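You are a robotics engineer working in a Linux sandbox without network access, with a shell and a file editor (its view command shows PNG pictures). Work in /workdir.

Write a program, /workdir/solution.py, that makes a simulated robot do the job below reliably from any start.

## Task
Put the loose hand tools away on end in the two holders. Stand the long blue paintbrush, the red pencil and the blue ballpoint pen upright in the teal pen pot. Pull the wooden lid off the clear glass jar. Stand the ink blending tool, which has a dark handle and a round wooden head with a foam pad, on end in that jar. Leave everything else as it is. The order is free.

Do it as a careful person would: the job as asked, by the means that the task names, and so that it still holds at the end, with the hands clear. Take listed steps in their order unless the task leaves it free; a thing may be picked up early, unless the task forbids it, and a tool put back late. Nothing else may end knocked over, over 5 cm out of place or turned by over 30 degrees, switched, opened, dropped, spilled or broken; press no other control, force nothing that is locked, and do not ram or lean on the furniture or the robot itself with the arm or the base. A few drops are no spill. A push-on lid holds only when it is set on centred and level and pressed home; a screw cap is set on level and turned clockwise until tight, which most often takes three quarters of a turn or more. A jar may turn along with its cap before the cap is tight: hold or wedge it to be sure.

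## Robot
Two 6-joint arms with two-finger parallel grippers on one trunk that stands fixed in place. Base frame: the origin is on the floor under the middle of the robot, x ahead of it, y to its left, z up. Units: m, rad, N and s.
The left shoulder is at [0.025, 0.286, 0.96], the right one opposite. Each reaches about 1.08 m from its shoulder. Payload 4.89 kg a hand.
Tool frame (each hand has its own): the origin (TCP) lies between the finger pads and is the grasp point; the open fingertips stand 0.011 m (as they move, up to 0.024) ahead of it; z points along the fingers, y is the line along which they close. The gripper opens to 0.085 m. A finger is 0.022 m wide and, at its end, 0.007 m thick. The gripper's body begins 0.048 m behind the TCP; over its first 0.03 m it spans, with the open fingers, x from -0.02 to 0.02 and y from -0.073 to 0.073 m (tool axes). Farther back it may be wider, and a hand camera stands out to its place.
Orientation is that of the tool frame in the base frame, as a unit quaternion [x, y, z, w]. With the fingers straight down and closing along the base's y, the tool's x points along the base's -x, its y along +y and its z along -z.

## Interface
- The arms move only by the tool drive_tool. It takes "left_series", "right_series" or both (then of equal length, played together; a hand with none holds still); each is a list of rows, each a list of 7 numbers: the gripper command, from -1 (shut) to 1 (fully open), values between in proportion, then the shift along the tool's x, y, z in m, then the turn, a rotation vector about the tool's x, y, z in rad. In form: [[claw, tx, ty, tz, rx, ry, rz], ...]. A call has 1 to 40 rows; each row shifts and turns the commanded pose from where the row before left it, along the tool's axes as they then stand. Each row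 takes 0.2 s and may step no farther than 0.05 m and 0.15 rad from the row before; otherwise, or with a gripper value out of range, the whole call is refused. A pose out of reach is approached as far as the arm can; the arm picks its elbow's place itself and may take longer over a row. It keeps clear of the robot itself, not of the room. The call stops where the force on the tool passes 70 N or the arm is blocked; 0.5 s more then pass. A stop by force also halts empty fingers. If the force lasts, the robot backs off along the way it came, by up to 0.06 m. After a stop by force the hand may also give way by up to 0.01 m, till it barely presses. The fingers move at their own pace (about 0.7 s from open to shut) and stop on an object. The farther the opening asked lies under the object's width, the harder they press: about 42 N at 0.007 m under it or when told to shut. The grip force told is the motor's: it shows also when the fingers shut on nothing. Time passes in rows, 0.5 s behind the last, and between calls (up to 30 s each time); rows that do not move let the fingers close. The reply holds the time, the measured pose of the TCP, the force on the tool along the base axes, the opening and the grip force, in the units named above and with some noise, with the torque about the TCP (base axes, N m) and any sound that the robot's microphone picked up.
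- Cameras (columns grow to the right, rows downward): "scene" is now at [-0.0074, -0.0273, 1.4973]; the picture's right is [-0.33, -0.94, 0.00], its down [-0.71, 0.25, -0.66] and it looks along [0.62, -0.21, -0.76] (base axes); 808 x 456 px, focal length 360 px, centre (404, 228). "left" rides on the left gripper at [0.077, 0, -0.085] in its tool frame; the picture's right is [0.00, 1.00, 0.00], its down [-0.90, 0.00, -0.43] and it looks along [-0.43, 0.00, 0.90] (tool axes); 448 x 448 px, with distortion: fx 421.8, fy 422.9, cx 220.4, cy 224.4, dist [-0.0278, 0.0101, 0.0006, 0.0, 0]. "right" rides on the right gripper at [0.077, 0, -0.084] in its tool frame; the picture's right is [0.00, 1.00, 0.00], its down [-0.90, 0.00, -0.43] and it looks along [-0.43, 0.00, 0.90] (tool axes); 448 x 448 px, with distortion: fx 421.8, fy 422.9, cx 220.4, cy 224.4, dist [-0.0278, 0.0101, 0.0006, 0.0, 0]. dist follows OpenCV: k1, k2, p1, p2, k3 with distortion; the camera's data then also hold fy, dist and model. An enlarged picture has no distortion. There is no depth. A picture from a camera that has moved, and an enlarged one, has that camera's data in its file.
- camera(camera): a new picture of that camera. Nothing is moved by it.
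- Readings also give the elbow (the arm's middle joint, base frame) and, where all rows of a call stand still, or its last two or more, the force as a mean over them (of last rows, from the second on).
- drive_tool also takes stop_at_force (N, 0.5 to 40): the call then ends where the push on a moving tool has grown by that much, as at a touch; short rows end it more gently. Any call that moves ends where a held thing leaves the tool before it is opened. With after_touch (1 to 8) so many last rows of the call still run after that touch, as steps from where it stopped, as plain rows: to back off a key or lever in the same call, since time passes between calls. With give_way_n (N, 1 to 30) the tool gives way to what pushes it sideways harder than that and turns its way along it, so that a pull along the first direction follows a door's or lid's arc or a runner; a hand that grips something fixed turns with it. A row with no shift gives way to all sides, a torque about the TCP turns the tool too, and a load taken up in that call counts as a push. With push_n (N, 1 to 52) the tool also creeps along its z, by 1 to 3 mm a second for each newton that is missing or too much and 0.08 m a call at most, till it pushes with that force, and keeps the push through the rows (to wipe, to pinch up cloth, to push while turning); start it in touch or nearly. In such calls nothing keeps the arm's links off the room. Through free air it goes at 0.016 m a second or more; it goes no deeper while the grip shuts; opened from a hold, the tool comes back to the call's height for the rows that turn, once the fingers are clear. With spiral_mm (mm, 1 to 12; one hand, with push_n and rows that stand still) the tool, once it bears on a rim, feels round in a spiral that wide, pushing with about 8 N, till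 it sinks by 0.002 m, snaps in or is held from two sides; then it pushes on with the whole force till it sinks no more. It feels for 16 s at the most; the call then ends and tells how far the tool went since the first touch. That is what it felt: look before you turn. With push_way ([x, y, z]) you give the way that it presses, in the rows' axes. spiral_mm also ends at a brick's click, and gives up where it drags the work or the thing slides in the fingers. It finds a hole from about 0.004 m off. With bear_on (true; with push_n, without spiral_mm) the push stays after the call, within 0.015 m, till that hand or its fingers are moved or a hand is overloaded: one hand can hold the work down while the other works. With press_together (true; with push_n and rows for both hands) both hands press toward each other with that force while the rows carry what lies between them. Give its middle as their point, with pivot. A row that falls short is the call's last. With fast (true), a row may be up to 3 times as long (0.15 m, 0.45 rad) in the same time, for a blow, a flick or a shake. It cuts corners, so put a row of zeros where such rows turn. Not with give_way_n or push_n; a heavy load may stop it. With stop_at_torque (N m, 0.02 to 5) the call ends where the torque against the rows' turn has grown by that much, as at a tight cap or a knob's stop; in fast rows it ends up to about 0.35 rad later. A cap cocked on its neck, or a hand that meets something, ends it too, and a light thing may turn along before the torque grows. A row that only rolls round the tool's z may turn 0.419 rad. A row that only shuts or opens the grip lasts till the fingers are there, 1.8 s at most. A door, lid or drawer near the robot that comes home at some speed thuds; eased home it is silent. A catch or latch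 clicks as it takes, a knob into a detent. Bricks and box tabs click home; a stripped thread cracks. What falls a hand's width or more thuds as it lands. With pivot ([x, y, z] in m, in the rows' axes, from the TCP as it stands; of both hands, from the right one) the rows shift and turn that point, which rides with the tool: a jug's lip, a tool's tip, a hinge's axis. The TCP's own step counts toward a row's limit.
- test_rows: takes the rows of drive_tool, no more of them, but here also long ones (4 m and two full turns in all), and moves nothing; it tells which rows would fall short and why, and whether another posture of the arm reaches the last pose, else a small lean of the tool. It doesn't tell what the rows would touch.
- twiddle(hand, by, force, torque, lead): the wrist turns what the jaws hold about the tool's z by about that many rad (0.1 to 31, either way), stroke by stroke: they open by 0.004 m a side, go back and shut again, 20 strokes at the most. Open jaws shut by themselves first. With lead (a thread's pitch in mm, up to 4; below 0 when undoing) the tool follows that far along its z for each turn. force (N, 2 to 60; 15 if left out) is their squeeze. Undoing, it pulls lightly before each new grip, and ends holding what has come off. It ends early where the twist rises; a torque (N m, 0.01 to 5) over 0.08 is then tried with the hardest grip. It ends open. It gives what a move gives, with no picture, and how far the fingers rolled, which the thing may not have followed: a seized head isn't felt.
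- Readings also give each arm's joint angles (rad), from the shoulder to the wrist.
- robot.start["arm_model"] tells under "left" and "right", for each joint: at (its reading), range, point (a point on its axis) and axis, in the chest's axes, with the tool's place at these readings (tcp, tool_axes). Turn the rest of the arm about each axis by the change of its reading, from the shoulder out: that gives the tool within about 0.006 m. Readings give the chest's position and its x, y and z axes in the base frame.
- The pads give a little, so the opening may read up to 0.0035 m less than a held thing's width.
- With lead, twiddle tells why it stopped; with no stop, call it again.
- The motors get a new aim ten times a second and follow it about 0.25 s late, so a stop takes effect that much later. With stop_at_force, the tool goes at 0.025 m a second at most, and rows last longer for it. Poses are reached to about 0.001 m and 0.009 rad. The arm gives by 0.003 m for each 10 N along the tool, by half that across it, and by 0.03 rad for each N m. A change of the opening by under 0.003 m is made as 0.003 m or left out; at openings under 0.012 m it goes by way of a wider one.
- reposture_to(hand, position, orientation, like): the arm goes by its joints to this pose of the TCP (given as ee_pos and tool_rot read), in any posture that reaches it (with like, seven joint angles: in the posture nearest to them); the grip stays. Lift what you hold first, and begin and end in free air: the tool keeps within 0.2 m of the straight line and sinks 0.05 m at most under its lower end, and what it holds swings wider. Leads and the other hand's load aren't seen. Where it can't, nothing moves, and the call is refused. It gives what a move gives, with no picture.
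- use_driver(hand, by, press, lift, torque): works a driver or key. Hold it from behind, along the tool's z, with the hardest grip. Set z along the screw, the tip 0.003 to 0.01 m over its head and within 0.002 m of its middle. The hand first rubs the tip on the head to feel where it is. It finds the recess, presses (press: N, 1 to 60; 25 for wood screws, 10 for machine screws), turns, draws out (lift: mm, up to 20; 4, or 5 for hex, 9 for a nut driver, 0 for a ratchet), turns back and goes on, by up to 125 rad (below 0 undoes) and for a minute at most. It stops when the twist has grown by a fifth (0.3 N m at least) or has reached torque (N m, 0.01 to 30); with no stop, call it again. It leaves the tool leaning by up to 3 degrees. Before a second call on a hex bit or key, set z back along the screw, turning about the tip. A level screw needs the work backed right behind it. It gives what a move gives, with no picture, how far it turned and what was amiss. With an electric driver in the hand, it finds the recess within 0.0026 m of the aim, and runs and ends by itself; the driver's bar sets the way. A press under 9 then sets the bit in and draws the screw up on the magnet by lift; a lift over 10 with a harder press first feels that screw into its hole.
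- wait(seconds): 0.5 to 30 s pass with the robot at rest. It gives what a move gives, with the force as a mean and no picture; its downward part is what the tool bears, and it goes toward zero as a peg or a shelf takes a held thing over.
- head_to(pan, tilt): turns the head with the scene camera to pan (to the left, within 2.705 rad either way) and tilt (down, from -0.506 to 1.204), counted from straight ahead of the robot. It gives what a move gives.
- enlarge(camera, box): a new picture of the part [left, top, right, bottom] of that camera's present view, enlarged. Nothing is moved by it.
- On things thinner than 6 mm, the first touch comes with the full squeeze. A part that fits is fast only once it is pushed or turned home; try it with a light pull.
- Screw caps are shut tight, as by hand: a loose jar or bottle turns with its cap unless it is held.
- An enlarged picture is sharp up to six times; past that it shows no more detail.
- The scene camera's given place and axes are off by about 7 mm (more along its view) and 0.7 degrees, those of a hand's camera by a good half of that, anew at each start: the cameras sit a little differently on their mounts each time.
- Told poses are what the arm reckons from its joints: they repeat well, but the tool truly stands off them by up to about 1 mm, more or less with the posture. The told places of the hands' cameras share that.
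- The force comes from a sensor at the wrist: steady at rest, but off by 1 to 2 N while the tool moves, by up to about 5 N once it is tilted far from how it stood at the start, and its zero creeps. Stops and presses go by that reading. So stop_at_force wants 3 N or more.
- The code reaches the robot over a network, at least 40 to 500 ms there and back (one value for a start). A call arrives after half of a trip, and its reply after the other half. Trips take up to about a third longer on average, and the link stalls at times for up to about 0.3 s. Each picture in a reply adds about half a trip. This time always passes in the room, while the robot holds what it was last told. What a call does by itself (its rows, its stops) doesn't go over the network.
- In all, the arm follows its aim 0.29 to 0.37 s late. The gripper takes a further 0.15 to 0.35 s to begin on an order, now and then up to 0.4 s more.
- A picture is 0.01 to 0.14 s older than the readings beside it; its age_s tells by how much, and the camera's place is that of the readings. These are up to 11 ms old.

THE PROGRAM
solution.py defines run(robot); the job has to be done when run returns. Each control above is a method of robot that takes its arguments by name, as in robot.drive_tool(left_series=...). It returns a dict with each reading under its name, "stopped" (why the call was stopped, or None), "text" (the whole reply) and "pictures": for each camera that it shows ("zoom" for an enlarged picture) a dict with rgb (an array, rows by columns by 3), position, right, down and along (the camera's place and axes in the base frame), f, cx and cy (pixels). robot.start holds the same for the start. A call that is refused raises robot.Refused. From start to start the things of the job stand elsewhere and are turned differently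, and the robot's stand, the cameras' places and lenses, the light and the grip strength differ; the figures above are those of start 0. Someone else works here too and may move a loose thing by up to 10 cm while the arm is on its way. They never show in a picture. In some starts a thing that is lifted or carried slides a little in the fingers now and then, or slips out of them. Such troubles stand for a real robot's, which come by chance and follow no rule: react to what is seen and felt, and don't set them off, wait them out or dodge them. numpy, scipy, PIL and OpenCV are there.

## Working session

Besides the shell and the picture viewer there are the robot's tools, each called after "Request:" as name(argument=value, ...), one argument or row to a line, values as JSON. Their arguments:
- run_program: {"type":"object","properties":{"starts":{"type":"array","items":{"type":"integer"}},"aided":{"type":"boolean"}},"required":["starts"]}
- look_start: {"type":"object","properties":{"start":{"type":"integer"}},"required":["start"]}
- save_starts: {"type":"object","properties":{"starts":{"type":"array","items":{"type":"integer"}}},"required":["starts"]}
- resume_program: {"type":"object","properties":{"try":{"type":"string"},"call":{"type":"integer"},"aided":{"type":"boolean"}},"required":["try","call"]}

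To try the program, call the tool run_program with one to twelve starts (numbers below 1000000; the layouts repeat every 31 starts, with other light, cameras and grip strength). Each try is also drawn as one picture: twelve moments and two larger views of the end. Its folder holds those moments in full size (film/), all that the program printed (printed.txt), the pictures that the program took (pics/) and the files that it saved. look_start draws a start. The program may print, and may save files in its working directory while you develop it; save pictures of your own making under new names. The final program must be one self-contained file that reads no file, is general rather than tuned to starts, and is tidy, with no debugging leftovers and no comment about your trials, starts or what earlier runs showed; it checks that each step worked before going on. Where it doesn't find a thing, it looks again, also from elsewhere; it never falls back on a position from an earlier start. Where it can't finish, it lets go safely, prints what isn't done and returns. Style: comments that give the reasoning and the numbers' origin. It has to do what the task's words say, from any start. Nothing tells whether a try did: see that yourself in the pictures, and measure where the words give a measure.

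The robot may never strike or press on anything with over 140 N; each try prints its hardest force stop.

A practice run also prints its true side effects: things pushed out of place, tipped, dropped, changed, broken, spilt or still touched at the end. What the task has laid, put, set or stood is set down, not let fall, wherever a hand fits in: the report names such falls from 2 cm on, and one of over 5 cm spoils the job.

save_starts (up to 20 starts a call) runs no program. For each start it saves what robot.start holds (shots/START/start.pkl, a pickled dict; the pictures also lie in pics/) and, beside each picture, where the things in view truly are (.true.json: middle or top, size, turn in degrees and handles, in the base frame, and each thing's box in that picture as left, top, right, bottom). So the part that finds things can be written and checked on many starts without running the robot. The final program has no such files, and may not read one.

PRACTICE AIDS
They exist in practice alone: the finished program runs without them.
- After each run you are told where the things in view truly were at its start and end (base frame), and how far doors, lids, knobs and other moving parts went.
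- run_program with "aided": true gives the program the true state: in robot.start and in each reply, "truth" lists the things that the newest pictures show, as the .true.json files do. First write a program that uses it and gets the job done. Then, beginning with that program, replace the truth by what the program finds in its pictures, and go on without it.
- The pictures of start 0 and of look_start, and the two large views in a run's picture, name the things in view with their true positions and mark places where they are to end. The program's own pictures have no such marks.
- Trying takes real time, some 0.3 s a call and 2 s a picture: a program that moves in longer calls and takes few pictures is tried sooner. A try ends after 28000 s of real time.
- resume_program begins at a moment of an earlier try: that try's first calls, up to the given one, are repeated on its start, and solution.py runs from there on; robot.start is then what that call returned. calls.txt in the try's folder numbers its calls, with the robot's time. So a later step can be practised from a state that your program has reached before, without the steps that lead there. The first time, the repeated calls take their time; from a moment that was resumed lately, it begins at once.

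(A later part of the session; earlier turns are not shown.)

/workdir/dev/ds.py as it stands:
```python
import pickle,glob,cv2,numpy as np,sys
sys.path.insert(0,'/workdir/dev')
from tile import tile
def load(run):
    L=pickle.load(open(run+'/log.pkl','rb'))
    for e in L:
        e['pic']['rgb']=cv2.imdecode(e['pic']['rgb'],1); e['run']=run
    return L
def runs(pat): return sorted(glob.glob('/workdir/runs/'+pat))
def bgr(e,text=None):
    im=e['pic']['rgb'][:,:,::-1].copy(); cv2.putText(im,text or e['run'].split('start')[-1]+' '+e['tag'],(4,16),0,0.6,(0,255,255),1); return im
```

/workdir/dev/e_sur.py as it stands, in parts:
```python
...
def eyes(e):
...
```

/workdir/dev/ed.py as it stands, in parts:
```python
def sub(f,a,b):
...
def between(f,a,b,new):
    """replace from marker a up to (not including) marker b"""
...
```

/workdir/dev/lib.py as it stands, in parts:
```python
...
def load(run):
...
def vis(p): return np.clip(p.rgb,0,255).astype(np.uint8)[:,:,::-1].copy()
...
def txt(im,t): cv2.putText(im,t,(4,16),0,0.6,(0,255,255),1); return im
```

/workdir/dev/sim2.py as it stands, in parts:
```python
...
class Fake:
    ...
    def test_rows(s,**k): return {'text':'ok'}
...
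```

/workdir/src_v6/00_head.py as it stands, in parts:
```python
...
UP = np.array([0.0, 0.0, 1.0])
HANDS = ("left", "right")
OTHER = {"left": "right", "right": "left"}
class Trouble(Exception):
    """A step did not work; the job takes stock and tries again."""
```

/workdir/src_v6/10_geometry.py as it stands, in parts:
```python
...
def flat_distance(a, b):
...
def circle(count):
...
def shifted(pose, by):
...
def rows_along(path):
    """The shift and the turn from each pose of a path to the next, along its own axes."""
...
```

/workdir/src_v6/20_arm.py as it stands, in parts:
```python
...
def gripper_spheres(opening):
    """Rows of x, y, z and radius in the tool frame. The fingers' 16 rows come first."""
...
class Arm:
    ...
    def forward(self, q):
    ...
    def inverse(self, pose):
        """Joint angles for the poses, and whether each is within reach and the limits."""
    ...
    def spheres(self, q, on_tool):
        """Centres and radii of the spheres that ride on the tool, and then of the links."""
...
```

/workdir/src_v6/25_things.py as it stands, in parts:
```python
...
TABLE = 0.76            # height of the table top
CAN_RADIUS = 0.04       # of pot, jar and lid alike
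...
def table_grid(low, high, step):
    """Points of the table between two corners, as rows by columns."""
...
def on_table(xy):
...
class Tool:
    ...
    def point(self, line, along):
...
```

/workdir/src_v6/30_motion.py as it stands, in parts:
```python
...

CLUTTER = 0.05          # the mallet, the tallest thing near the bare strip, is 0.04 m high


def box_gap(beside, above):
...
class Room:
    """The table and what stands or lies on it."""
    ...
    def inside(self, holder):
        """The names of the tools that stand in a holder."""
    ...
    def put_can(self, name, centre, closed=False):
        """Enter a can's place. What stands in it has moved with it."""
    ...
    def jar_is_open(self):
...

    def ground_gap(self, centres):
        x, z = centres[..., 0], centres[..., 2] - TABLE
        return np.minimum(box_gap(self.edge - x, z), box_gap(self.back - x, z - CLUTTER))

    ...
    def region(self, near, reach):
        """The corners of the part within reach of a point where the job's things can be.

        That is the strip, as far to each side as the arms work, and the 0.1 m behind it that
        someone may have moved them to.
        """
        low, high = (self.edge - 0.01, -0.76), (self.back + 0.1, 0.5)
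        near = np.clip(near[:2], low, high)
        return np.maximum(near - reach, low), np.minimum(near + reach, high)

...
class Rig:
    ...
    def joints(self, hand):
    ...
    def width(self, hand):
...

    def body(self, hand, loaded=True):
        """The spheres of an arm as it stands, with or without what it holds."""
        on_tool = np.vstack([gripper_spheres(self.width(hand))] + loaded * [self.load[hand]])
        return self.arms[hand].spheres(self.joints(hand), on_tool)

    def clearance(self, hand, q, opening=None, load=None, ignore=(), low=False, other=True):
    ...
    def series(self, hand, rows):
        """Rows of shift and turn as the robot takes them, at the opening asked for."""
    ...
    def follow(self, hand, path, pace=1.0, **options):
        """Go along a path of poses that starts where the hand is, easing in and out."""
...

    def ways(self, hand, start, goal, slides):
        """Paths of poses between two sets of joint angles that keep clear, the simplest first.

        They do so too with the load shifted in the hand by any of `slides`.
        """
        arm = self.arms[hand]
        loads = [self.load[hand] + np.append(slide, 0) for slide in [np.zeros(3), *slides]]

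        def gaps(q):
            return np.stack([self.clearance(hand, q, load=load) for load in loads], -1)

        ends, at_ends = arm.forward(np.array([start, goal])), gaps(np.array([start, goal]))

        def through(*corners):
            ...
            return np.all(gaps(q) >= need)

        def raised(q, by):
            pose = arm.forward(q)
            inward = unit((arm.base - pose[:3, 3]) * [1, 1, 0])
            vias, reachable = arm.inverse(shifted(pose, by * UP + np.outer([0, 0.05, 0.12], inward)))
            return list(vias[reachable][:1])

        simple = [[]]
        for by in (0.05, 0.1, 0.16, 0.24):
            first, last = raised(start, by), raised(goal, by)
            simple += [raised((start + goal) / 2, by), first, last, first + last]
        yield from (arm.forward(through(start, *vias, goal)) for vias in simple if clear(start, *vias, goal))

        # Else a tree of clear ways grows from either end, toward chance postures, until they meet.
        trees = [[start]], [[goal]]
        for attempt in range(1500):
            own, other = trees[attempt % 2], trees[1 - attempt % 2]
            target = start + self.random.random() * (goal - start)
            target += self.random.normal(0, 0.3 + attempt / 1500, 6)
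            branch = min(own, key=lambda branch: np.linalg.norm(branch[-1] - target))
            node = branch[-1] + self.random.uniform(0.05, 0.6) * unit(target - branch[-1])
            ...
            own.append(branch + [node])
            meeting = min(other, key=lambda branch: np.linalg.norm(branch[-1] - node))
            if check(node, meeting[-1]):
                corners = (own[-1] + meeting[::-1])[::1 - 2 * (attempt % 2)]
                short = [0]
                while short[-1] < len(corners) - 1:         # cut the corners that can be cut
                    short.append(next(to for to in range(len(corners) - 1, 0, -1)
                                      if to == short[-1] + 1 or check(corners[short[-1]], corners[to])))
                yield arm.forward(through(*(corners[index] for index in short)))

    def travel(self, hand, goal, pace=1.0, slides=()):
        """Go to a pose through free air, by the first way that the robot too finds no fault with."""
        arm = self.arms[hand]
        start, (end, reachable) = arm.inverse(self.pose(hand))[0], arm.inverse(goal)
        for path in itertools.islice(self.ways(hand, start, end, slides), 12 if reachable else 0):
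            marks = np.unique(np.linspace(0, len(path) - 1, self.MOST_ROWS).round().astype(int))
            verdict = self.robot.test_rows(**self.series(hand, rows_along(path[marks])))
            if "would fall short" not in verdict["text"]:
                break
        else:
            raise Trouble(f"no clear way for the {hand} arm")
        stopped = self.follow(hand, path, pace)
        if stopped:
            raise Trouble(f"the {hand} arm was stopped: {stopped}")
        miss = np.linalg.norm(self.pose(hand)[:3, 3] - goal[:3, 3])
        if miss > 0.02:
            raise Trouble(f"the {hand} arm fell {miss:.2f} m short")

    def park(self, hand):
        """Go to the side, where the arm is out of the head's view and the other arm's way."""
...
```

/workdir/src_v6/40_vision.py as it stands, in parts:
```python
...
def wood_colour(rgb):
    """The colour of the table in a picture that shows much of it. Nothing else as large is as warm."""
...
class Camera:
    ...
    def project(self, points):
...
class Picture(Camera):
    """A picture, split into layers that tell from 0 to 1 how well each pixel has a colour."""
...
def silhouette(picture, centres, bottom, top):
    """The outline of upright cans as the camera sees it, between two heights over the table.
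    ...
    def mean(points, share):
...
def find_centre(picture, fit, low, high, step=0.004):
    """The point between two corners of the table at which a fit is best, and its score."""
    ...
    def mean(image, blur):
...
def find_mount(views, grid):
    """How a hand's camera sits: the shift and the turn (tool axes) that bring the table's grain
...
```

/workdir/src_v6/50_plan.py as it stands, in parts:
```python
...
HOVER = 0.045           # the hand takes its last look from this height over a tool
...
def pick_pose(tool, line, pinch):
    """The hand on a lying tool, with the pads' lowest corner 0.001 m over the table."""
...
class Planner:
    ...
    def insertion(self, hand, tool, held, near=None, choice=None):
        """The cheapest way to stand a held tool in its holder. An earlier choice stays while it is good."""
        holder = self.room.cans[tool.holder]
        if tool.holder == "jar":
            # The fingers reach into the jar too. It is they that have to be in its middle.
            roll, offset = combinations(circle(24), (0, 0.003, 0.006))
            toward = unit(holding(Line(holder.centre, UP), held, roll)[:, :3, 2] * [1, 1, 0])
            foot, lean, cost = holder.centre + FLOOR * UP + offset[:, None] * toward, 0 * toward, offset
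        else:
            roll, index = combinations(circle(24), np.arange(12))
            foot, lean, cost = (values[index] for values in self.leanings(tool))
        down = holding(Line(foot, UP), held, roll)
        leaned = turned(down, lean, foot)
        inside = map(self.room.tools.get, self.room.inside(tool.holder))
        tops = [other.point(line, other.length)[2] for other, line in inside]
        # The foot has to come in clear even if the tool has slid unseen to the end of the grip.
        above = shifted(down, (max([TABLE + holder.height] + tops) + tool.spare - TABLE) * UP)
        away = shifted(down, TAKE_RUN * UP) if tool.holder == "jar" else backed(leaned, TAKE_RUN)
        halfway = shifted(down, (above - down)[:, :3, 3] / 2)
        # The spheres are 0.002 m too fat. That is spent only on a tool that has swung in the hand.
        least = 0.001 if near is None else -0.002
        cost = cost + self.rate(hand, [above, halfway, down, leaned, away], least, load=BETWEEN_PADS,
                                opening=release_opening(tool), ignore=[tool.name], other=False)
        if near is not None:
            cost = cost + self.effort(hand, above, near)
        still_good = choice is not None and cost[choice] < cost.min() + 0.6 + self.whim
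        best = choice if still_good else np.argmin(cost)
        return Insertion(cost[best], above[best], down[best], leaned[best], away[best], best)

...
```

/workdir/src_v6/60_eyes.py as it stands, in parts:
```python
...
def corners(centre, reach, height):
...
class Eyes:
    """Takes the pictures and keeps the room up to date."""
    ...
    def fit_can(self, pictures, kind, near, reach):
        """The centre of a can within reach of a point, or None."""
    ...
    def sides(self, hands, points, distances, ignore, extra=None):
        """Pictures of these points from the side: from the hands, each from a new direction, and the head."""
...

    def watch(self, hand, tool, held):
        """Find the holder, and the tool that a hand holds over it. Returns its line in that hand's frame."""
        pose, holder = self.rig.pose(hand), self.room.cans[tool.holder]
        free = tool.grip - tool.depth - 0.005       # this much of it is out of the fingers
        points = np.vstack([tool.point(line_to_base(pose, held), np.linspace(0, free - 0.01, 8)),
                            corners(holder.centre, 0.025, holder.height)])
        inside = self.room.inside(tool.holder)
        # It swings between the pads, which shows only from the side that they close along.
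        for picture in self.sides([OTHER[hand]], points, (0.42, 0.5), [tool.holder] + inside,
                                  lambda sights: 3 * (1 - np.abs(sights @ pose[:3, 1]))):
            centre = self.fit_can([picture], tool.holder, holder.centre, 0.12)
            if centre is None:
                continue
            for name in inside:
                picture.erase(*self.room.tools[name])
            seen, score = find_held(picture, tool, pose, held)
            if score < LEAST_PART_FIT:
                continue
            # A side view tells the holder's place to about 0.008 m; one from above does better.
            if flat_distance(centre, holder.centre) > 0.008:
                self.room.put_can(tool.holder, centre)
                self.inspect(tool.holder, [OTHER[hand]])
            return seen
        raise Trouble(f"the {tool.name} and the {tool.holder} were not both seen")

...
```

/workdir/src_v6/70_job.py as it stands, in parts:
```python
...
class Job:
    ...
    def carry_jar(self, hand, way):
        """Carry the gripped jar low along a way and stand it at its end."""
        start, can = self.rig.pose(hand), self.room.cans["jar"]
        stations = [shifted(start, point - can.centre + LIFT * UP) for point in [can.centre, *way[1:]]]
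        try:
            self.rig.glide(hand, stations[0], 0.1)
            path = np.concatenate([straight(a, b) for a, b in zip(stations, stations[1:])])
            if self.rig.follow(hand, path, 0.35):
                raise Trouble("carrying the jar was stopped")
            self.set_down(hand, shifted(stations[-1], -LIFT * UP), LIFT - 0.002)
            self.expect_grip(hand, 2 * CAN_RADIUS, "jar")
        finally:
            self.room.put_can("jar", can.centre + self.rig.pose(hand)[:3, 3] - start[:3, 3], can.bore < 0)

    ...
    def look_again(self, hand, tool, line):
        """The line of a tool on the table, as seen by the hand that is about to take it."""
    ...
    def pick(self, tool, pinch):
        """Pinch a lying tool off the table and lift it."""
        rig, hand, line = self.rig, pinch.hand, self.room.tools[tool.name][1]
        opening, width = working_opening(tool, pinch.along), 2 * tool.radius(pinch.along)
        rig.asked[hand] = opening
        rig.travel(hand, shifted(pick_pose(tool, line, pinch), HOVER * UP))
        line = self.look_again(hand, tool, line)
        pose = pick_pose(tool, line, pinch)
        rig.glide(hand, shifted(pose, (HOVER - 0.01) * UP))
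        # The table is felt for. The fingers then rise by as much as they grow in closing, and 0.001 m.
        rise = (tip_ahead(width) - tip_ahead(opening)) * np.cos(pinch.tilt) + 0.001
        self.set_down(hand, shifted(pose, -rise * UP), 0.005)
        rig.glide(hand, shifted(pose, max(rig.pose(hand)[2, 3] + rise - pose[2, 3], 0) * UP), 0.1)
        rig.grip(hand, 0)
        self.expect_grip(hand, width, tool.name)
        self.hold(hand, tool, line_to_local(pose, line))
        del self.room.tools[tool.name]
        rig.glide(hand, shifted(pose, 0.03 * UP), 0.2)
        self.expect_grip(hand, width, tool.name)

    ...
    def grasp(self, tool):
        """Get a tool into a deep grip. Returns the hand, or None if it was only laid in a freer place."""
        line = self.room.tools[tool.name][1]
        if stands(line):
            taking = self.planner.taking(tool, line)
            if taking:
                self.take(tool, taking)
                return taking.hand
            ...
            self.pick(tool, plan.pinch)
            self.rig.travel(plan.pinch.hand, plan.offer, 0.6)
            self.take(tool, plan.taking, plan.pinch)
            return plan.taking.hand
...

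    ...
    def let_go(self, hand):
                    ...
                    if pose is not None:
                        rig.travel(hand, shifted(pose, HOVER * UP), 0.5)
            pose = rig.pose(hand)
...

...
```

```bash
cd /workdir; sed -n 1,215p src/40_vision.py
```

```text
# ---------------------------------------------------------------------------------------------
# Vision. Things are found by laying their known shapes into a picture and scoring the fit.
# ---------------------------------------------------------------------------------------------

WOOD = np.array([190, 143, 86])         # the table's colour in a camera without a cast


def ramp(value, low, high):
    return np.clip((value - low) / (high - low), 0, 1)


def climb(score, start, steps, rounds=14):
    """The peak of a score near a start, by ever finer grids. Returns the place and its score."""
    place, steps = np.array(start, float), np.array(steps, float)
    grid = np.array(list(itertools.product((0, -1, 1, -2, 2), repeat=len(place))))
    for _ in range(rounds):
        scores = score(place + grid * steps)
        best = np.argmax(scores)
        place += grid[best] * steps
        if np.abs(grid[best]).max() < 2:
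            steps *= 0.7
    return place, float(scores[best])


def best_of(fits):
    """Of pairs of a place and its score, the one that scores highest."""
    return max(fits, key=lambda fit: fit[1])


def wood_colour(rgb):
    """The colour of the table in a picture that shows much of it. Nothing else as large is as warm."""
    pixels = rgb[::4, ::4].reshape(-1, 3).astype(float)
    warmth = pixels[:, 0] - pixels[:, 2]
    return np.median(pixels[warmth >= 0.7 * max(np.percentile(warmth, 90), 0)], 0)


class Camera:
    """The geometry of a picture without distortion."""

    def __init__(self, data, shift=(0, 0, 0), turn=(0, 0, 0)):
        """`shift` and `turn` (base axes) correct the place and the axes that the picture tells."""
        self.position = np.add(data["position"], shift)
        self.axes = Rotation.from_rotvec(turn).apply(unit([data["right"], data["down"], data["along"]]))
        self.f, self.centre = data["f"], np.array([data["cx"], data["cy"]])
        self.size = np.array(data["rgb"].shape[1::-1])

    def project(self, points):
        local = (points - self.position) @ self.axes.T
        return self.f * local[..., :2] / np.maximum(local[..., 2:], 1e-3) + self.centre

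    def shows(self, points):
        pixels = self.project(points)
        return np.all((pixels >= 1) & (pixels < self.size - 1), -1)

    def pixel_size(self, points):
        return np.linalg.norm(points - self.position, axis=-1) / self.f


class Picture(Camera):
    """A picture, split into layers that tell from 0 to 1 how well each pixel has a colour."""

    def __init__(self, data, wood, shift=(0, 0, 0), turn=(0, 0, 0)):
        """`wood` is the table's colour in this camera. It takes the camera's colour cast out."""
        super().__init__(data, shift, turn)
        rgb = np.ascontiguousarray(data["rgb"])
        if data.get("dist") is not None:
            ideal = np.array([[self.f, 0, self.centre[0]], [0, self.f, self.centre[1]], [0, 0, 1]])
            lens = ideal.copy()
            lens[1, 1] = data.get("fy", self.f)
            rgb = cv2.undistort(rgb, lens, np.array(data["dist"], float), None, ideal)
        self.rgb = cv2.GaussianBlur((rgb * WOOD / wood).astype(np.float32), (0, 0), 0.7)
        r, g, b = np.moveaxis(self.rgb, -1, 0)

        def over(first, second):
            return (first - second) / (first + second + 20)     # 20 calms the grain in the dark

        # The wood in this very picture sets the scale of brightness, and its hue is the mark for
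        # the lid's. Glare adds white, which leaves this hue as it is.
        hue = cv2.GaussianBlur(g - b, (0, 0), 1) / np.maximum(cv2.GaussianBlur(r - b, (0, 0), 1), 10)
        self.wood = (over(r, b) > 0.2) & (hue > 0.4) & (hue < 0.8) & (r > 110)
        top = self.wood & (r - b > 70)          # the floor is wood too, but duller
        wood_hue, wood_red = (np.median(hue[top]), np.median(r[top])) if top.sum() > 500 else (0.55, WOOD[0])
        self.light = self.rgb.max(-1) / wood_red
        saturation = np.ptp(self.rgb, axis=-1) / (self.rgb.max(-1) + 10)

        # Each ramp runs between the values of a thing's own pixels and those of its surroundings.
        greener = 0.4 * np.maximum(g - r, 0)    # the shade in the pot is bluish too, but greener
        blue = ramp(over(b, r), -0.02, 0.12) * ramp(over(b, g + greener), 0.0, 0.07)
        reddish = np.maximum(ramp(over(r, g), 0.2, 0.3), ramp((r - g) / wood_red, 0.13, 0.2))
        red = ramp(hue, 0.42, 0.3) * reddish
        dark = ramp(self.light, 0.55, 0.35)
        grey = ramp(saturation, 0.42, 0.25)
        teal = ramp(over(g, r), 0.02, 0.1) * ramp(over(b, g), 0.1, 0.05) * ramp(g / wood_red, 0.68, 0.55)
        yellower = hue - wood_hue
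        lid_wood = ramp(yellower, 0.015, 0.05) * ramp(yellower, 0.2, 0.15) * ramp(over(r, b), 0.15, 0.22)
        navy = np.maximum(blue, dark)           # the ink tool's handle looks black where it mirrors the wood
        self.layers = np.stack([blue, red, dark, grey, teal, lid_wood, navy, np.ones_like(r)])

    def sample(self, stack, layer, points):
        """The values at these points in space, each from its layer of a stack; 0 out of view."""
        pixels = np.rint(self.project(points)).astype(int)
        inside = np.clip(pixels, 0, self.size - 1)
        return stack[layer, inside[..., 1], inside[..., 0]] * np.all(inside == pixels, -1)

    def hide(self, outline):
        """Count what lies within the outline of these points as out of view."""
        hull = cv2.convexHull(np.clip(self.project(outline), -9999, 9999).astype(np.int32))
        for layer in self.layers:
            cv2.fillConvexPoly(layer, hull, 0)

    def erase(self, tool, line):
        """Take a tool's colour out of the picture, so that no other tool is found there."""
        ends = tool.points(line, 2)
        width = (2 * tool.girth + 0.005) / self.pixel_size(ends[1])
        first, last = np.clip(self.project(ends), -9999, 9999).astype(int).tolist()
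        for layer in (tool.colour, NAVY):
            cv2.line(self.layers[layer], first, last, 0, int(np.clip(width, 1, 200)))


def rod_stencil(tool, spacing):
    """Each band of colour on the rod's near side and not beside it; the main colour nowhere else.

    The brush's thin foot shows only faintly, so the stencil reaches farther past that end.
    """
    for along in np.arange(spacing / 2 - 0.024, tool.length + 0.012, spacing):
        radius = tool.radius(along)
        layer, weight = next((band[2:] for band in tool.bands if band[0] <= along < band[1]), (None, 0))
        if layer != tool.colour:
            yield along, radius, 0, 0, tool.colour, -1
        for side in (-1, 1) if weight else ():
            yield along, 0.87 * radius, 0.5 * side * radius, 0, layer, weight / 2
            yield along, 0, side * (radius + 0.0025), 0, layer, -weight / 2


def ink_stencil(tool):
    """The round bulb, the neck, and the dark edge of the foam under the light head, from any side."""
    bulb = tool.radius(tool.grip)
    for angle in circle(12):
        across, up = np.sin(angle), np.cos(angle)
        yield tool.grip, 0, (bulb - 0.002) * across, (bulb - 0.002) * up, NAVY, 0.6
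        yield tool.grip, 0, bulb / 2 * across, bulb / 2 * up, BLUE, 0.3
        if up > -0.6:
            yield tool.grip, 0, (bulb + 0.003) * across, (bulb + 0.003) * up, NAVY, -1
    for along, side in itertools.product(np.arange(0.036, 0.057, 0.004), (-1, 1)):
        yield along, 0, side * (tool.radius(along) - 0.002), 0, NAVY, 0.5
        yield along, 0, side * (tool.radius(along) + 0.003), 0, NAVY, -0.5
    for angle in np.linspace(-0.9, 0.9, 7):
        toward, aside = tool.girth * np.cos(angle), tool.girth * np.sin(angle)
        for along, weight in ((0.002, 0.7), (0.0045, 0.7), (0.013, -0.7), (0.02, -0.7)):
            yield along, toward, aside, 0, DARK, weight


@functools.cache
def stencil(tool, spacing):
    """Test points round a tool, each with the layer that it is read from and its weight.

    A point is given by its distances along the tool, out toward the camera, sideways, and square
    to the line of sight toward the tool's top.
    """
    rows = np.array(list(ink_stencil(tool) if tool is INK else rod_stencil(tool, spacing)))
    return rows[:, :4], rows[:, 4].astype(int), rows[:, 5]


def tool_fit(picture, tool, lines, spacing=0.002, part=(-1, 1)):
    """How well the tool is seen on each of these lines; 1 is a perfect match.

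    Only the `part` between two distances from its foot counts. What is out of view
    counts a little against a line, so that a whole view beats a glimpse.
    """
    places, layer, weight = stencil(tool, spacing)
    weight = weight * (places[:, 0] > part[0]) * (places[:, 0] < part[1])
    foot, axis = np.broadcast_arrays(lines.foot, lines.axis)
    sight = unit(picture.position - tool.middle(lines))
    side = unit(np.cross(axis, sight))
    directions = np.stack([axis, np.cross(side, axis), side, np.cross(sight, side)], -2)
    points = foot[..., None, :] + places @ directions
    wanted = np.maximum(weight, 0)
    in_view = picture.sample(picture.layers, IN_VIEW, points) @ wanted
    return picture.sample(picture.layers, layer, points) @ weight / (0.7 * in_view + 0.3 * wanted.sum())


def find_lying(picture, tool, low, high):
    """The best line for a tool that lies between two corners of the table, and its score."""
    points = table_grid(low, high, 0.003).reshape(-1, 3) + tool.girth * UP
    seeds = points[picture.sample(picture.layers, tool.colour, points) > 0.5]
    if not len(seeds):
        return None, 0.0
    seeds = seeds[::len(seeds) // 600 + 1]

    # First the direction in which the colour runs on from each seed, as a narrow streak.
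    yaws = np.arange(60) * np.pi / 60
    streak = np.linspace(-0.024, 0.024, 9)[:, None, None] * heading(yaws)
    beside = (tool.girth + 0.003) * heading(yaws + np.pi / 2)
    strength = sum(weight * picture.sample(picture.layers, tool.colour,
                                           seeds[:, None, None] + streak + side * beside).mean(1)
                   for side, weight in ((0, 1), (-1, -0.5), (1, -0.5)))
    picked = []
    for index in np.argsort(-strength.max(1)):
        if len(picked) < 20 and all(flat_distance(seeds[index], seeds[other]) > 0.015 for other in picked):
            picked.append(index)

    # Then the whole tool along each such streak, either way round.
    def score(places, spacing=0.002):
        return tool_fit(picture, tool, tool.lying(on_table(places), places[..., 2]), spacing)

    tries, to_middle = [], tool.length / 2 - np.arange(*tool.bands[0][:2], 0.005)
    for index in picked:
        yaw = yaws[np.argmax(strength[index])] + np.add.outer([0, np.pi], [-0.04, 0, 0.04]).reshape(-1, 1)
        middles = seeds[index] + to_middle[:, None] * heading(yaw)
        middles[..., 2] = yaw
        for places in middles.reshape(2, -1, 3):
            scores = score(places, 0.006)
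            tries.append((scores.max(), places[np.argmax(scores)]))
    tries.sort(key=lambda entry: -entry[0])
    place, best = best_of(climb(score, place, (0.0015, 0.0015, 0.015)) for _, place in tries[:4])
```

```bash
cd /workdir; sed -n 215,426p src/40_vision.py
```

```text
    place, best = best_of(climb(score, place, (0.0015, 0.0015, 0.015)) for _, place in tries[:4])
    return tool.lying(on_table(place), place[2]), best


def silhouette(picture, centres, bottom, top):
    """The outline of upright cans as the camera sees it, between two heights over the table.

    Returns points (14 along the base's near side, 6 up, 22 along the top's far side, 6 down), the
    outward direction at each and its share of the outline's length.
    """
    sight = picture.position - centres
    half = np.arccos(np.minimum(CAN_RADIUS / np.linalg.norm(sight[..., :2], axis=-1, keepdims=True), 1))
    near, far, upward = np.linspace(-1, 1, 14), np.linspace(-1, 1, 22), np.linspace(bottom, top, 8)[1:-1]
    ends = half * np.ones(len(upward))
    angles = np.concatenate([half * near, ends, np.pi + (np.pi - half) * far, -ends], -1)
    heights = np.concatenate([0 * near + bottom, upward, 0 * far + top, upward[::-1]])
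    points = centres[..., None, :] + CAN_RADIUS * heading(azimuth_of(sight)[..., None] + angles)
    points += heights[:, None] * UP
    outward = np.cross(np.roll(points, -1, -2) - np.roll(points, 1, -2), picture.position - points)
    length = np.linalg.norm(outward, axis=-1)
    return points, unit(outward), length / length.sum(-1, keepdims=True)


def can_fit(picture, centres, layer, bottom, top, sure=None):
    """How well a colour fills the outline of an upright can and ends there.

    If the colour may fade toward the base, it has to show only from the height `sure` up.
    """
    def mean(points, share):
        return dot(picture.sample(picture.layers, layer, points), share)

    core = centres[..., None, :] + top * UP
    blur = 2 * picture.pixel_size(core)[..., None]          # an edge reaches two pixels to each side
    points, outward, share = silhouette(picture, centres, sure or bottom, top)
    inside = sum(mean(where, share) for where in (points - blur * outward, points - 2 * blur * outward,
                                                  (points + core) / 2))
    points, outward, share = silhouette(picture, centres, bottom, top)
    return inside / 3 - sum(mean(points + out * blur * outward, share) for out in (1, 2)) / 2


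def lid_fit(picture, centres, top):
    """How well the lid's rim is seen, with its top at this height over the table."""
    return can_fit(picture, centres, LID_WOOD, top - LID_RIM, top)


def glass_fit(picture, centres):
    """How much of the clear jar's outline is a little darker inside than outside.

    The glass takes 0.1 to 0.4 of the light where it is seen at a glancing angle: at the sides, and
    from above at the rim. The wood's grain steps both ways and so cancels out.
    """
    points, outward, share = silhouette(picture, centres, 0, HEIGHT["jar"])
    steep = unit(picture.position - centres)[..., 2:] ** 4
    share = share * (np.repeat([1, 1.5, 0, 1.5], [14, 6, 22, 6]) + steep * np.repeat([0, 1, 0], [20, 22, 6]))
    total = 0
    for out, inward in ((0.0015, 0.0015), (0.003, 0.0045)):
        outer = picture.sample(picture.light[None], 0, points + out * outward)
        inner = picture.sample(picture.light[None], 0, points - inward * outward)
        taken = 1 - inner / np.maximum(outer, 0.01)
        total = total + dot(np.clip(taken / 0.12, -1, 1) * ramp(taken, 0.55, 0.4), share)
    return total / (2 * share.sum(-1))


def find_centre(picture, fit, low, high, step=0.004):
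    """The point between two corners of the table at which a fit is best, and its score."""
    grid = table_grid(low, high, step)
    scores = np.zeros(grid.shape[:2])
    for row, centres, seen in zip(scores, grid, picture.shows(grid + 0.05 * UP)):
        row[seen] = fit(picture, centres[seen])
    peaks = np.flatnonzero(scores == ndimage.maximum_filter(scores, 7))
    peaks = peaks[np.argsort(-scores.ravel()[peaks])[:3]]
    place, best = best_of(climb(lambda places: fit(picture, on_table(places)), start[:2], [step / 3] * 2, 10)
                          for start in grid.reshape(-1, 3)[peaks])
    return on_table(place), best


def find_standing(picture, tool, low, high):
    """The best line for a tool that stands on the table between two corners, and its score."""
    def fit(picture, feet):
        return tool_fit(picture, tool, Line(feet, UP), 0.004)

    foot, best = find_centre(picture, fit, low, high)
    return Line(foot, UP), best


def find_again(picture, tool, line):
    """The line of a tool that is expected on this one, from a view of part of it, and its score."""
    if stands(line):
        return find_standing(picture, tool, line.foot - 0.012, line.foot + 0.012)
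    middle, yaw = tool.middle(line), azimuth_of(line.axis)

    def lines(places):
        return tool.lying(middle + places[..., :1] * heading(yaw + np.pi / 2), yaw + places[..., 1])

    places = np.stack(combinations(np.arange(-0.012, 0.0121, 0.002), np.arange(-0.09, 0.1, 0.03)), -1)
    start = places[np.argmax(tool_fit(picture, tool, lines(places)))]
    place, best = climb(lambda places: tool_fit(picture, tool, lines(places)), start, (0.001, 0.01), 8)
    return lines(place), best


def find_held(picture, tool, pose, expected):
    """The line of a held tool in the hand's frame, and its score.

    Between the flat pads it can only slide along them and swing about their closing direction.
    """
    half, tip = tool.girth + 0.012, tip_ahead(2 * tool.radius(tool.grip))
    fingers = np.stack(combinations((-0.013, 0.013), (-half, half), (-0.1, tip + 0.002)), -1)
    picture.hide(to_base(pose, fingers))
    grip = dot(0.01 * UP - expected.foot, expected.axis)
    across = np.cross([0, 1, 0], expected.axis)

    def local(places):
        slide, shift, swing = np.moveaxis(places[..., None], -2, 0)
        axis = np.cos(swing) * expected.axis + np.sin(swing) * across
        return Line(tool.point(expected, grip) + shift * across - (grip + slide) * axis, axis)

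    def fit(places, spacing=0.002):
        return tool_fit(picture, tool, line_to_base(pose, local(places)), spacing, (-1, tool.bands[0][1]))

    def score(places, spacing=0.002):
        # Its weight draws it out of the fingers. A faint foot must not pass for a slide the other way.
        slide, shift = places[..., 0], places[..., 1]
        return fit(places, spacing) - 10 * np.maximum(-slide, 0) - 3 * np.abs(shift)

    slides = np.arange(-0.016, tool.length - grip + 0.01, 0.004)
    places = np.stack(combinations(slides, np.linspace(-0.012, 0.012, 9), np.linspace(-0.8, 0.8, 65)), -1)
    place, _ = climb(score, places[np.argmax(score(places, 0.006))], (0.002, 0.0015, 0.01))
    return local(place), fit(place)


def find_upright(pictures, tool, centre, expected):
    """The line of a tool that stands in the holder at this centre, and its mean score in the pictures."""
    height = HEIGHT[tool.holder]
    part = (height, 1) if tool.holder == "pot" else (-1, 1)      # the pot hides the lower part

    def lines(places):
        foot = on_table(centre[:2] + places[..., :2]) + FLOOR * UP
        return Line(foot, unit(on_table(centre[:2] + places[..., 2:]) + height * UP - foot))

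    def fit(places, spacing=0.002):
        return np.mean([tool_fit(picture, tool, lines(places), spacing, part) for picture in pictures], 0)

    def score(places, spacing=0.002):
        at_floor, at_rim = np.linalg.norm(places[..., :2], axis=-1), np.linalg.norm(places[..., 2:], axis=-1)
        outside = np.maximum(np.maximum(at_floor, at_rim) - BORE, 0)
        # Of equal fits, take a rod that rests on the rim, and the one nearest to how it was left.
        loose = np.maximum(BORE - tool.girth - 0.003 - at_rim, 0) * (tool.holder == "pot")
        moved = flat_distance(tool.points(lines(places), 2), tool.points(expected, 2)).sum(-1)
        return fit(places, spacing) - 30 * outside - 3 * loose - moved

    feet, tops = (np.arange(-0.036, 0.037, step) for step in (0.009, 0.004))
    places = np.array(list(itertools.product(feet, feet, tops, tops)))
    places = places[np.maximum(np.hypot(*places.T[:2]), np.hypot(*places.T[2:])) < BORE + 0.002]
    place, _ = climb(score, places[np.argmax(score(places, 0.006))], (0.003, 0.003, 0.0015, 0.0015), 8)
    return lines(place), fit(place)


def grain(picture, grid, seen, fine):
    """The wood's grain on a grid of the table at even contrast, and where there is wood to be seen."""
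    pixels = picture.project(grid).astype(np.float32)
    wood = cv2.erode(picture.wood.astype(np.float32), np.ones((7, 7)), borderValue=0)
    seen = seen * cv2.remap(wood, pixels, None, cv2.INTER_NEAREST)
    shade = cv2.remap(np.log(picture.rgb[..., 1:].sum(-1) + 10), pixels, None, cv2.INTER_LINEAR)

    def mean(image, blur):
        return cv2.GaussianBlur(image * seen, (0, 0), blur) / (cv2.GaussianBlur(seen, (0, 0), blur) + 1e-4)

    band = mean(shade, fine) - mean(shade, 4 * fine)
    return np.dstack([band / np.sqrt(mean(band ** 2, 12) + 1e-5), seen])


def find_mount(views, grid):
    """How a hand's camera sits: the shift and the turn (tool axes) that bring the table's grain
    into line in all views, and how well it then agrees, from 0 to 1.

    Each view is a picture, the hand's rotation and a mask of the grid, whose step is 0.001 m.
    """
    told_error = np.array([[0.004], [0.007]])       # m and rad; the unknowns are in these units
    points = grid[::2, ::2]

    def laid_over(unknowns, grains):
        layers = []
        for (picture, rotation, _), image in zip(views, grains):
            shift, turn = (unknowns.reshape(2, 3) * told_error) @ rotation.T
            rays = (points - picture.position - shift) @ Rotation.from_rotvec(turn).as_matrix()
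            told = picture.position + rays * (TABLE - picture.position[2]) / rays[..., 2:]
            cells = ((told - grid[0, 0]) / 0.001)[..., [1, 0]].astype(np.float32)
            layers.append(cv2.remap(image, cells, None, cv2.INTER_LINEAR))
        values, seen = np.moveaxis(layers, -1, 0)
        return values, seen > 0.99

    def agreement(unknowns, grains):
        values, seen = laid_over(unknowns, grains)
        values, pairs = values * seen, np.sum(seen.sum(0) ** 2) - seen.sum()
        return (np.sum(values.sum(0) ** 2) - np.sum(values ** 2)) / (pairs + 1000)

    def differences(unknowns, grains, seen):
        values = laid_over(unknowns, grains)[0]
        # The unknowns themselves are added, to keep near 0 what the views leave open.
        return np.append((values - (values * seen).sum(0) / np.maximum(seen.sum(0), 1))[seen], 4 * unknowns)

    coarse, fine = ([grain(picture, grid, mask, blur) for picture, _, mask in views] for blur in (3, 1.2))
    starts = [np.array([x, y, 0, 0, 0, 0]) for x, y in itertools.product(np.linspace(-3, 3, 9), repeat=2)]
    unknowns = max(starts, key=lambda start: agreement(start, coarse))
    for grains in [coarse] * 5 + [fine] * 7:                    # steps of Gauss and Newton
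        seen = laid_over(unknowns, grains)[1]
        misfit = functools.partial(differences, grains=grains, seen=seen)
        slopes = [(misfit(unknowns + step) - misfit(unknowns - step)) / 0.1 for step in 0.05 * np.eye(6)]
        unknowns = unknowns - np.linalg.lstsq(np.transpose(slopes), misfit(unknowns), rcond=None)[0]
    return unknowns.reshape(2, 3) * told_error, agreement(unknowns, fine)
```

```bash
cd /workdir/dev; export OMP_NUM_THREADS=1 OPENBLAS_NUM_THREADS=1; cat > raw.py <<'E'
"""pictures of a run without the wrapper"""
exec(open('/workdir/dev/lib.py').read())
import json,os
def rawpics(run):
    out={}
    for f in sorted(glob.glob('/workdir/runs/%s/pics/*.json'%run)):
        d=json.load(open(f)); d['rgb']=cv2.imread(f[:-4]+'png')[:,:,::-1].copy(); out[os.path.basename(f)[:-5]]=d
    return out
def rot_of(d):
    a=np.arctan2(.43,.90); C=np.array([[0,1,0],[-np.cos(a),0,-np.sin(a)],[-np.sin(a),0,np.cos(a)]])
    return np.array([d['right'],d['down'],d['along']]).T@C
def mounts(P,cans,edge):
    M={};W={}
    for h in HANDS:
        ks=[k for k in P if k.endswith(h) and k[:3]!='000'][:6]; W[h]=np.median([wood_colour(P[k]['rgb']) for k in ks],0)
        spot=np.mean([np.array(P[k]['position'])+np.array(P[k]['along'])*(TABLE-P[k]['position'][2])/P[k]['along'][2] for k in ks],0)
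        grid=table_grid((edge+.02,spot[1]-.22),(edge+.28,spot[1]+.22),.001); V=[]
        for k in ks:
            p=Picture(P[k],W[h]); rays=(p.position-grid)/(p.position[2]-TABLE)
            clear=[flat_distance(grid+z*rays,c)>.075 for c in cans for z in (0,.055,.11)]
            V.append((p,rot_of(P[k]),np.all(clear,0).astype(np.float32)))
        M[h],ag=find_mount(V,grid); print(h,(M[h]*1000).round(1).ravel(),ag)
    return M,W
def dev(P,k,M,W):
    h=k[4:]; return Picture(P[k],W[h],*(M[h]@rot_of(P[k]).T))
E
cat > t414.py <<'E'
exec(open('raw.py').read())
P=rawpics('030_start414'); M,W=mounts(P,[on_table([.745,-.177]),on_table([.734,-.405])],.58)
ims=[]
for k in ('121_left','127_right','158_left','163_right'):
    p=dev(P,k,M,W); c,s=find_centre(p,glass_fit,np.array([.6,.03]),np.array([.74,.14])); print(k,c,s)
    im=cv2.resize(vis(p),None,fx=1.5,fy=1.5)
    for q in p.project(silhouette(p,c,0,.094)[0]): cv2.circle(im,tuple((q*1.5).astype(int).tolist()),1,(0,0,255),-1)
    ims.append(txt(im,k))
cv2.imwrite('/workdir/view/a.png',np.vstack([np.hstack(ims[:2]),np.hstack(ims[2:])]))
E
python t414.py
```

```text
left [-3.7  1.2 -0.1  4.2  4.6  4.5] 0.814266528226641
right [-0.1  0.5 -0.1 -3.1 -7.   0.7] 0.8009439152196216
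121_left [0.678 0.08  0.76 ] 0.8863514400340883
127_right [0.678 0.079 0.76 ] 0.8651878880425098
158_left [0.667 0.053 0.76 ] 0.7124449740809513
163_right [0.665 0.053 0.76 ] 0.8052872914238782
```

View /workdir/view/a.png

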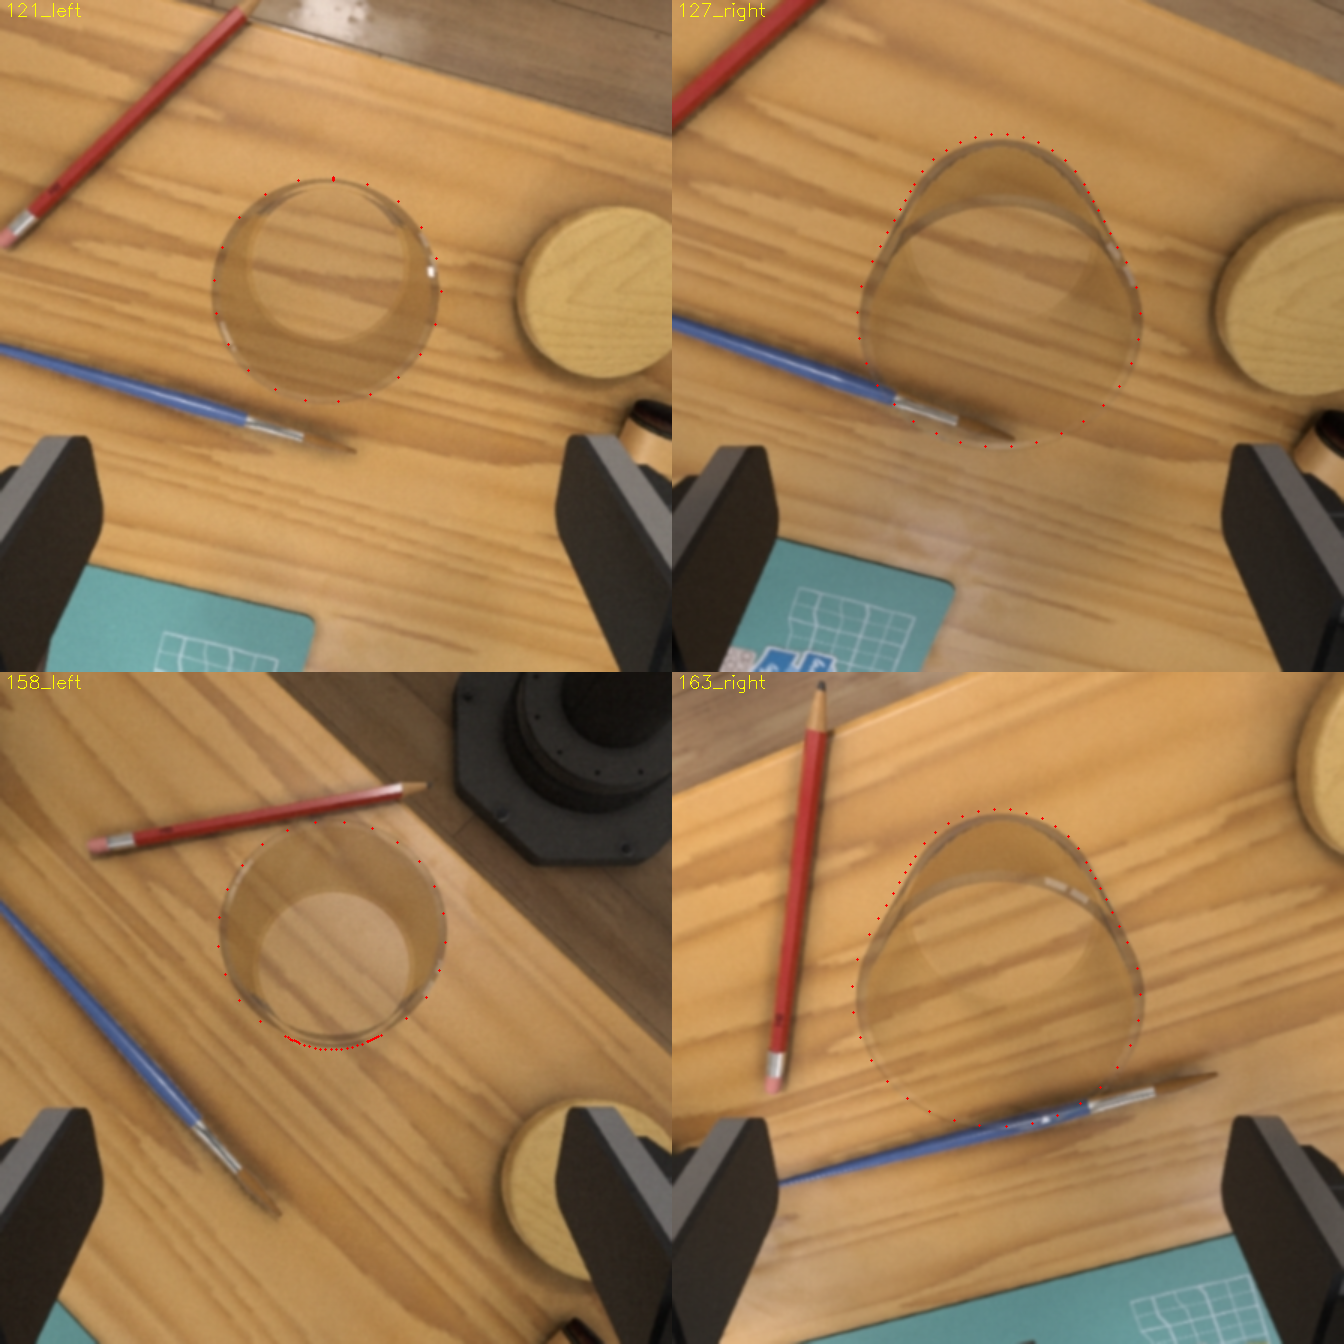

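```bash
cd /workdir; export OMP_NUM_THREADS=1 OPENBLAS_NUM_THREADS=1
python - <<'E'
exec(open('/workdir/dev/ed.py').read())
sub('30_motion.py','''CLUTTER = 0.05          # the mallet, the tallest thing near the bare strip, is 0.04 m high
''','''CLUTTER = 0.05          # the mallet, the tallest thing near the bare strip, is 0.04 m high
MOST_MOVE = 0.1         # by which someone else may move a loose thing at any time
''')
sub('30_motion.py','''    def ground_gap(self, centres):''','''    def top(self, name):
        """How high a can reaches with what stands in it."""
        tips = [tool.point(line, tool.length)[2] for tool, line in map(self.tools.get, self.inside(name))]
        return max([TABLE + self.cans[name].height, *tips])

    def in_doubt(self, centres, radii, names):
        """Which spheres are where one of these cans may be, if it has been moved unseen."""
        doubt = np.zeros(centres.shape[:-1], bool)
        for name in names:
            near = flat_distance(centres, self.cans[name].centre) - radii < CAN_RADIUS + MOST_MOVE
            doubt |= near & (centres[..., 2] - radii < self.top(name) + 0.01)
        return doubt

    def ground_gap(self, centres):''')
sub('30_motion.py','''        That is the strip, as far to each side as the arms work, and the 0.1 m behind it that
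        someone may have moved them to.
        """
        low, high = (self.edge - 0.01, -0.76), (self.back + 0.1, 0.5)''','''        That is the strip, as far to each side as the arms work, and as far behind it as someone
        may have moved them.
        """
        low, high = (self.edge - 0.01, -0.76), (self.back + MOST_MOVE, 0.5)''')
sub('30_motion.py','''    def body(self, hand, loaded=True):
        """The spheres of an arm as it stands, with or without what it holds."""
        on_tool = np.vstack([gripper_spheres(self.width(hand))] + loaded * [self.load[hand]])
        return self.arms[hand].spheres(self.joints(hand), on_tool)
''','''    def body(self, hand, q=None, loaded=True):
        """The spheres of an arm, at these joint angles or as it stands, with or without what it holds."""
        on_tool = np.vstack([gripper_spheres(self.width(hand))] + loaded * [self.load[hand]])
        return self.arms[hand].spheres(self.joints(hand) if q is None else q, on_tool)
''')
sub('30_motion.py','''    def ways(self, hand, start, goal, slides):
        """Paths of poses between two sets of joint angles that keep clear, the simplest first.

        They do so too with the load shifted in the hand by any of `slides`.
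        """''','''    def ways(self, hand, start, goal, slides, cans):
        """Paths of joint angles that keep clear, the best first.

        They do so too with the load shifted in the hand by any of `slides`. The best are simple,
        and go little sideways where one of `cans` may have been moved to: the wrist would not
        feel that it pushes one along.
        """''')
sub('30_motion.py','''        simple = [[]]
''','''        def sweep(vias):
            centres, radii = self.body(hand, through(start, *vias, goal))
            steps = flat_distance(centres[1:], centres[:-1]) * self.room.in_doubt(centres[1:], radii, cans)
            return steps.max(-1).sum() // 0.02          # a push of under 0.02 m does no harm

        simple = [[]]
''')
sub('30_motion.py','''        yield from (arm.forward(through(start, *vias, goal)) for vias in simple if clear(start, *vias, goal))
''','''        simple.sort(key=sweep)
        yield from (through(start, *vias, goal) for vias in simple if clear(start, *vias, goal))
''')
sub('30_motion.py','''                yield arm.forward(through(*(corners[index] for index in short)))
''','''                yield through(*(corners[index] for index in short))
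''')
between('30_motion.py','    def travel(self, hand','        miss = np.linalg.norm','''    def travel(self, hand, goal, pace=1.0, slides=(), low=False):
        """Go to a pose through free air, by the first way that the robot too finds no fault with.

        The hand comes down among the cans from above and feels its way. `low` takes the simplest
        way instead, for a load that may slip and must not fall far.
        """
        arm, cans = self.arms[hand], [] if low else list(self.room.cans)
        start, (end, reachable) = arm.inverse(self.pose(hand))[0], arm.inverse(goal)
        for q in itertools.islice(self.ways(hand, start, end, slides, cans), 12 if reachable else 0):
            path = arm.forward(q)
            marks = np.unique(np.linspace(0, len(path) - 1, self.MOST_ROWS).round().astype(int))
            verdict = self.robot.test_rows(**self.series(hand, rows_along(path[marks])))
            if "would fall short" not in verdict["text"]:
                break
        else:
            raise Trouble(f"no clear way for the {hand} arm")
        entry = np.flatnonzero(~self.room.in_doubt(*self.body(hand, q), cans).any(-1)).max(initial=0)
        # The force reading drifts by up to 5 N as the hand tilts; twice that is surely a touch.
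        for part, guard in ((path[:entry + 1], {}), (path[entry:], {"stop_at_force": 10})):
            if len(part) > 1 and (stopped := self.follow(hand, part, pace, **guard)):
                raise Trouble(f"the {hand} arm was stopped: {stopped}")
''')
sub('50_plan.py','''        inside = map(self.room.tools.get, self.room.inside(tool.holder))
        tops = [other.point(line, other.length)[2] for other, line in inside]
''','')
sub('50_plan.py','(max([TABLE + holder.height] + tops) + tool.spare - TABLE)','(self.room.top(tool.holder) + tool.spare - TABLE)')
sub('60_eyes.py','''    def watch(self, hand, tool, held):''','''    def confirm(self, hand, names):
        """Before a hand moves low among these cans, see that those near it have not been moved.

        A view in which a can is partly hidden may misplace it, so one that shows it in its place decides.
        """
        for name in names:
            if not self.room.in_doubt(*self.rig.body(hand), [name]).any():
                continue
            can, moved = self.room.cans[name], None
            closed = name == "jar" and not self.room.jar_is_open()
            points, own = corners(can.centre, 0.025, can.height), [name] + self.room.inside(name)
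            for picture in self.sides([OTHER[hand]], points, (0.42, 0.5), own):
                centre = self.fit_can([picture], "closed jar" if closed else name, can.centre, 0.12)
                if centre is not None:
                    moved = centre if flat_distance(centre, can.centre) > 0.02 else None
                    if moved is None:
                        break
            if moved is not None:
                self.room.put_can(name, moved, closed)
                raise Trouble(f"the {name} has been moved")
        self.rig.park(OTHER[hand])

    def watch(self, hand, tool, held):''')
sub('70_job.py','''        start, can = self.rig.pose(hand), self.room.cans["jar"]
''','''        self.eyes.confirm(hand, ["pot"])
        start, can = self.rig.pose(hand), self.room.cans["jar"]
''')
sub('70_job.py','''        line = self.look_again(hand, tool, line)
        pose = pick_pose(tool, line, pinch)
''','''        self.eyes.confirm(hand, list(self.room.cans))
        line = self.look_again(hand, tool, line)
        pose = pick_pose(tool, line, pinch)
''')
sub('70_job.py','self.rig.travel(plan.pinch.hand, plan.offer, 0.6)','self.rig.travel(plan.pinch.hand, plan.offer, 0.6, low=True)')
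sub('70_job.py','rig.travel(hand, shifted(pose, HOVER * UP), 0.5)','rig.travel(hand, shifted(pose, HOVER * UP), 0.5, low=True)')
E
grep -n "\.body(" src/*.py dev/sim*.py dev/wrap.py; grep -n "ways(" src/*.py dev/*.py
```

```text
src/30_motion.py:150:            gap = np.minimum(gap, spheres_gap(centres, radii, *self.body(OTHER[hand])))
src/30_motion.py:253:            centres, radii = self.body(hand, through(start, *vias, goal))
src/30_motion.py:302:        entry = np.flatnonzero(~self.room.in_doubt(*self.body(hand, q), cans).any(-1)).max(initial=0)
src/50_plan.py:112:        centres, radii = self.rig.body(OTHER[hand], loaded=False)
src/60_eyes.py:269:            if not self.room.in_doubt(*self.rig.body(hand), [name]).any():
dev/sim.py:21:        g=spheres_gap(*rig.arms[hand].spheres(q,gripper_spheres(rig.width(hand))),*rig.body(OTHER[hand],False)).min()
dev/sim2.py:21:        g=spheres_gap(*rig.arms[hand].spheres(q,gripper_spheres(rig.width(hand))),*rig.body(OTHER[hand],False)).min()
src/30_motion.py:213:    def ways(self, hand, start, goal, slides, cans):
src/30_motion.py:294:        for q in itertools.islice(self.ways(hand, start, end, slides, cans), 12 if reachable else 0):
dev/x22.py:21:    path = next(rig.ways(hand, arm.inverse(rig.pose(hand))[0], arm.inverse(goal)[0], ()))
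```

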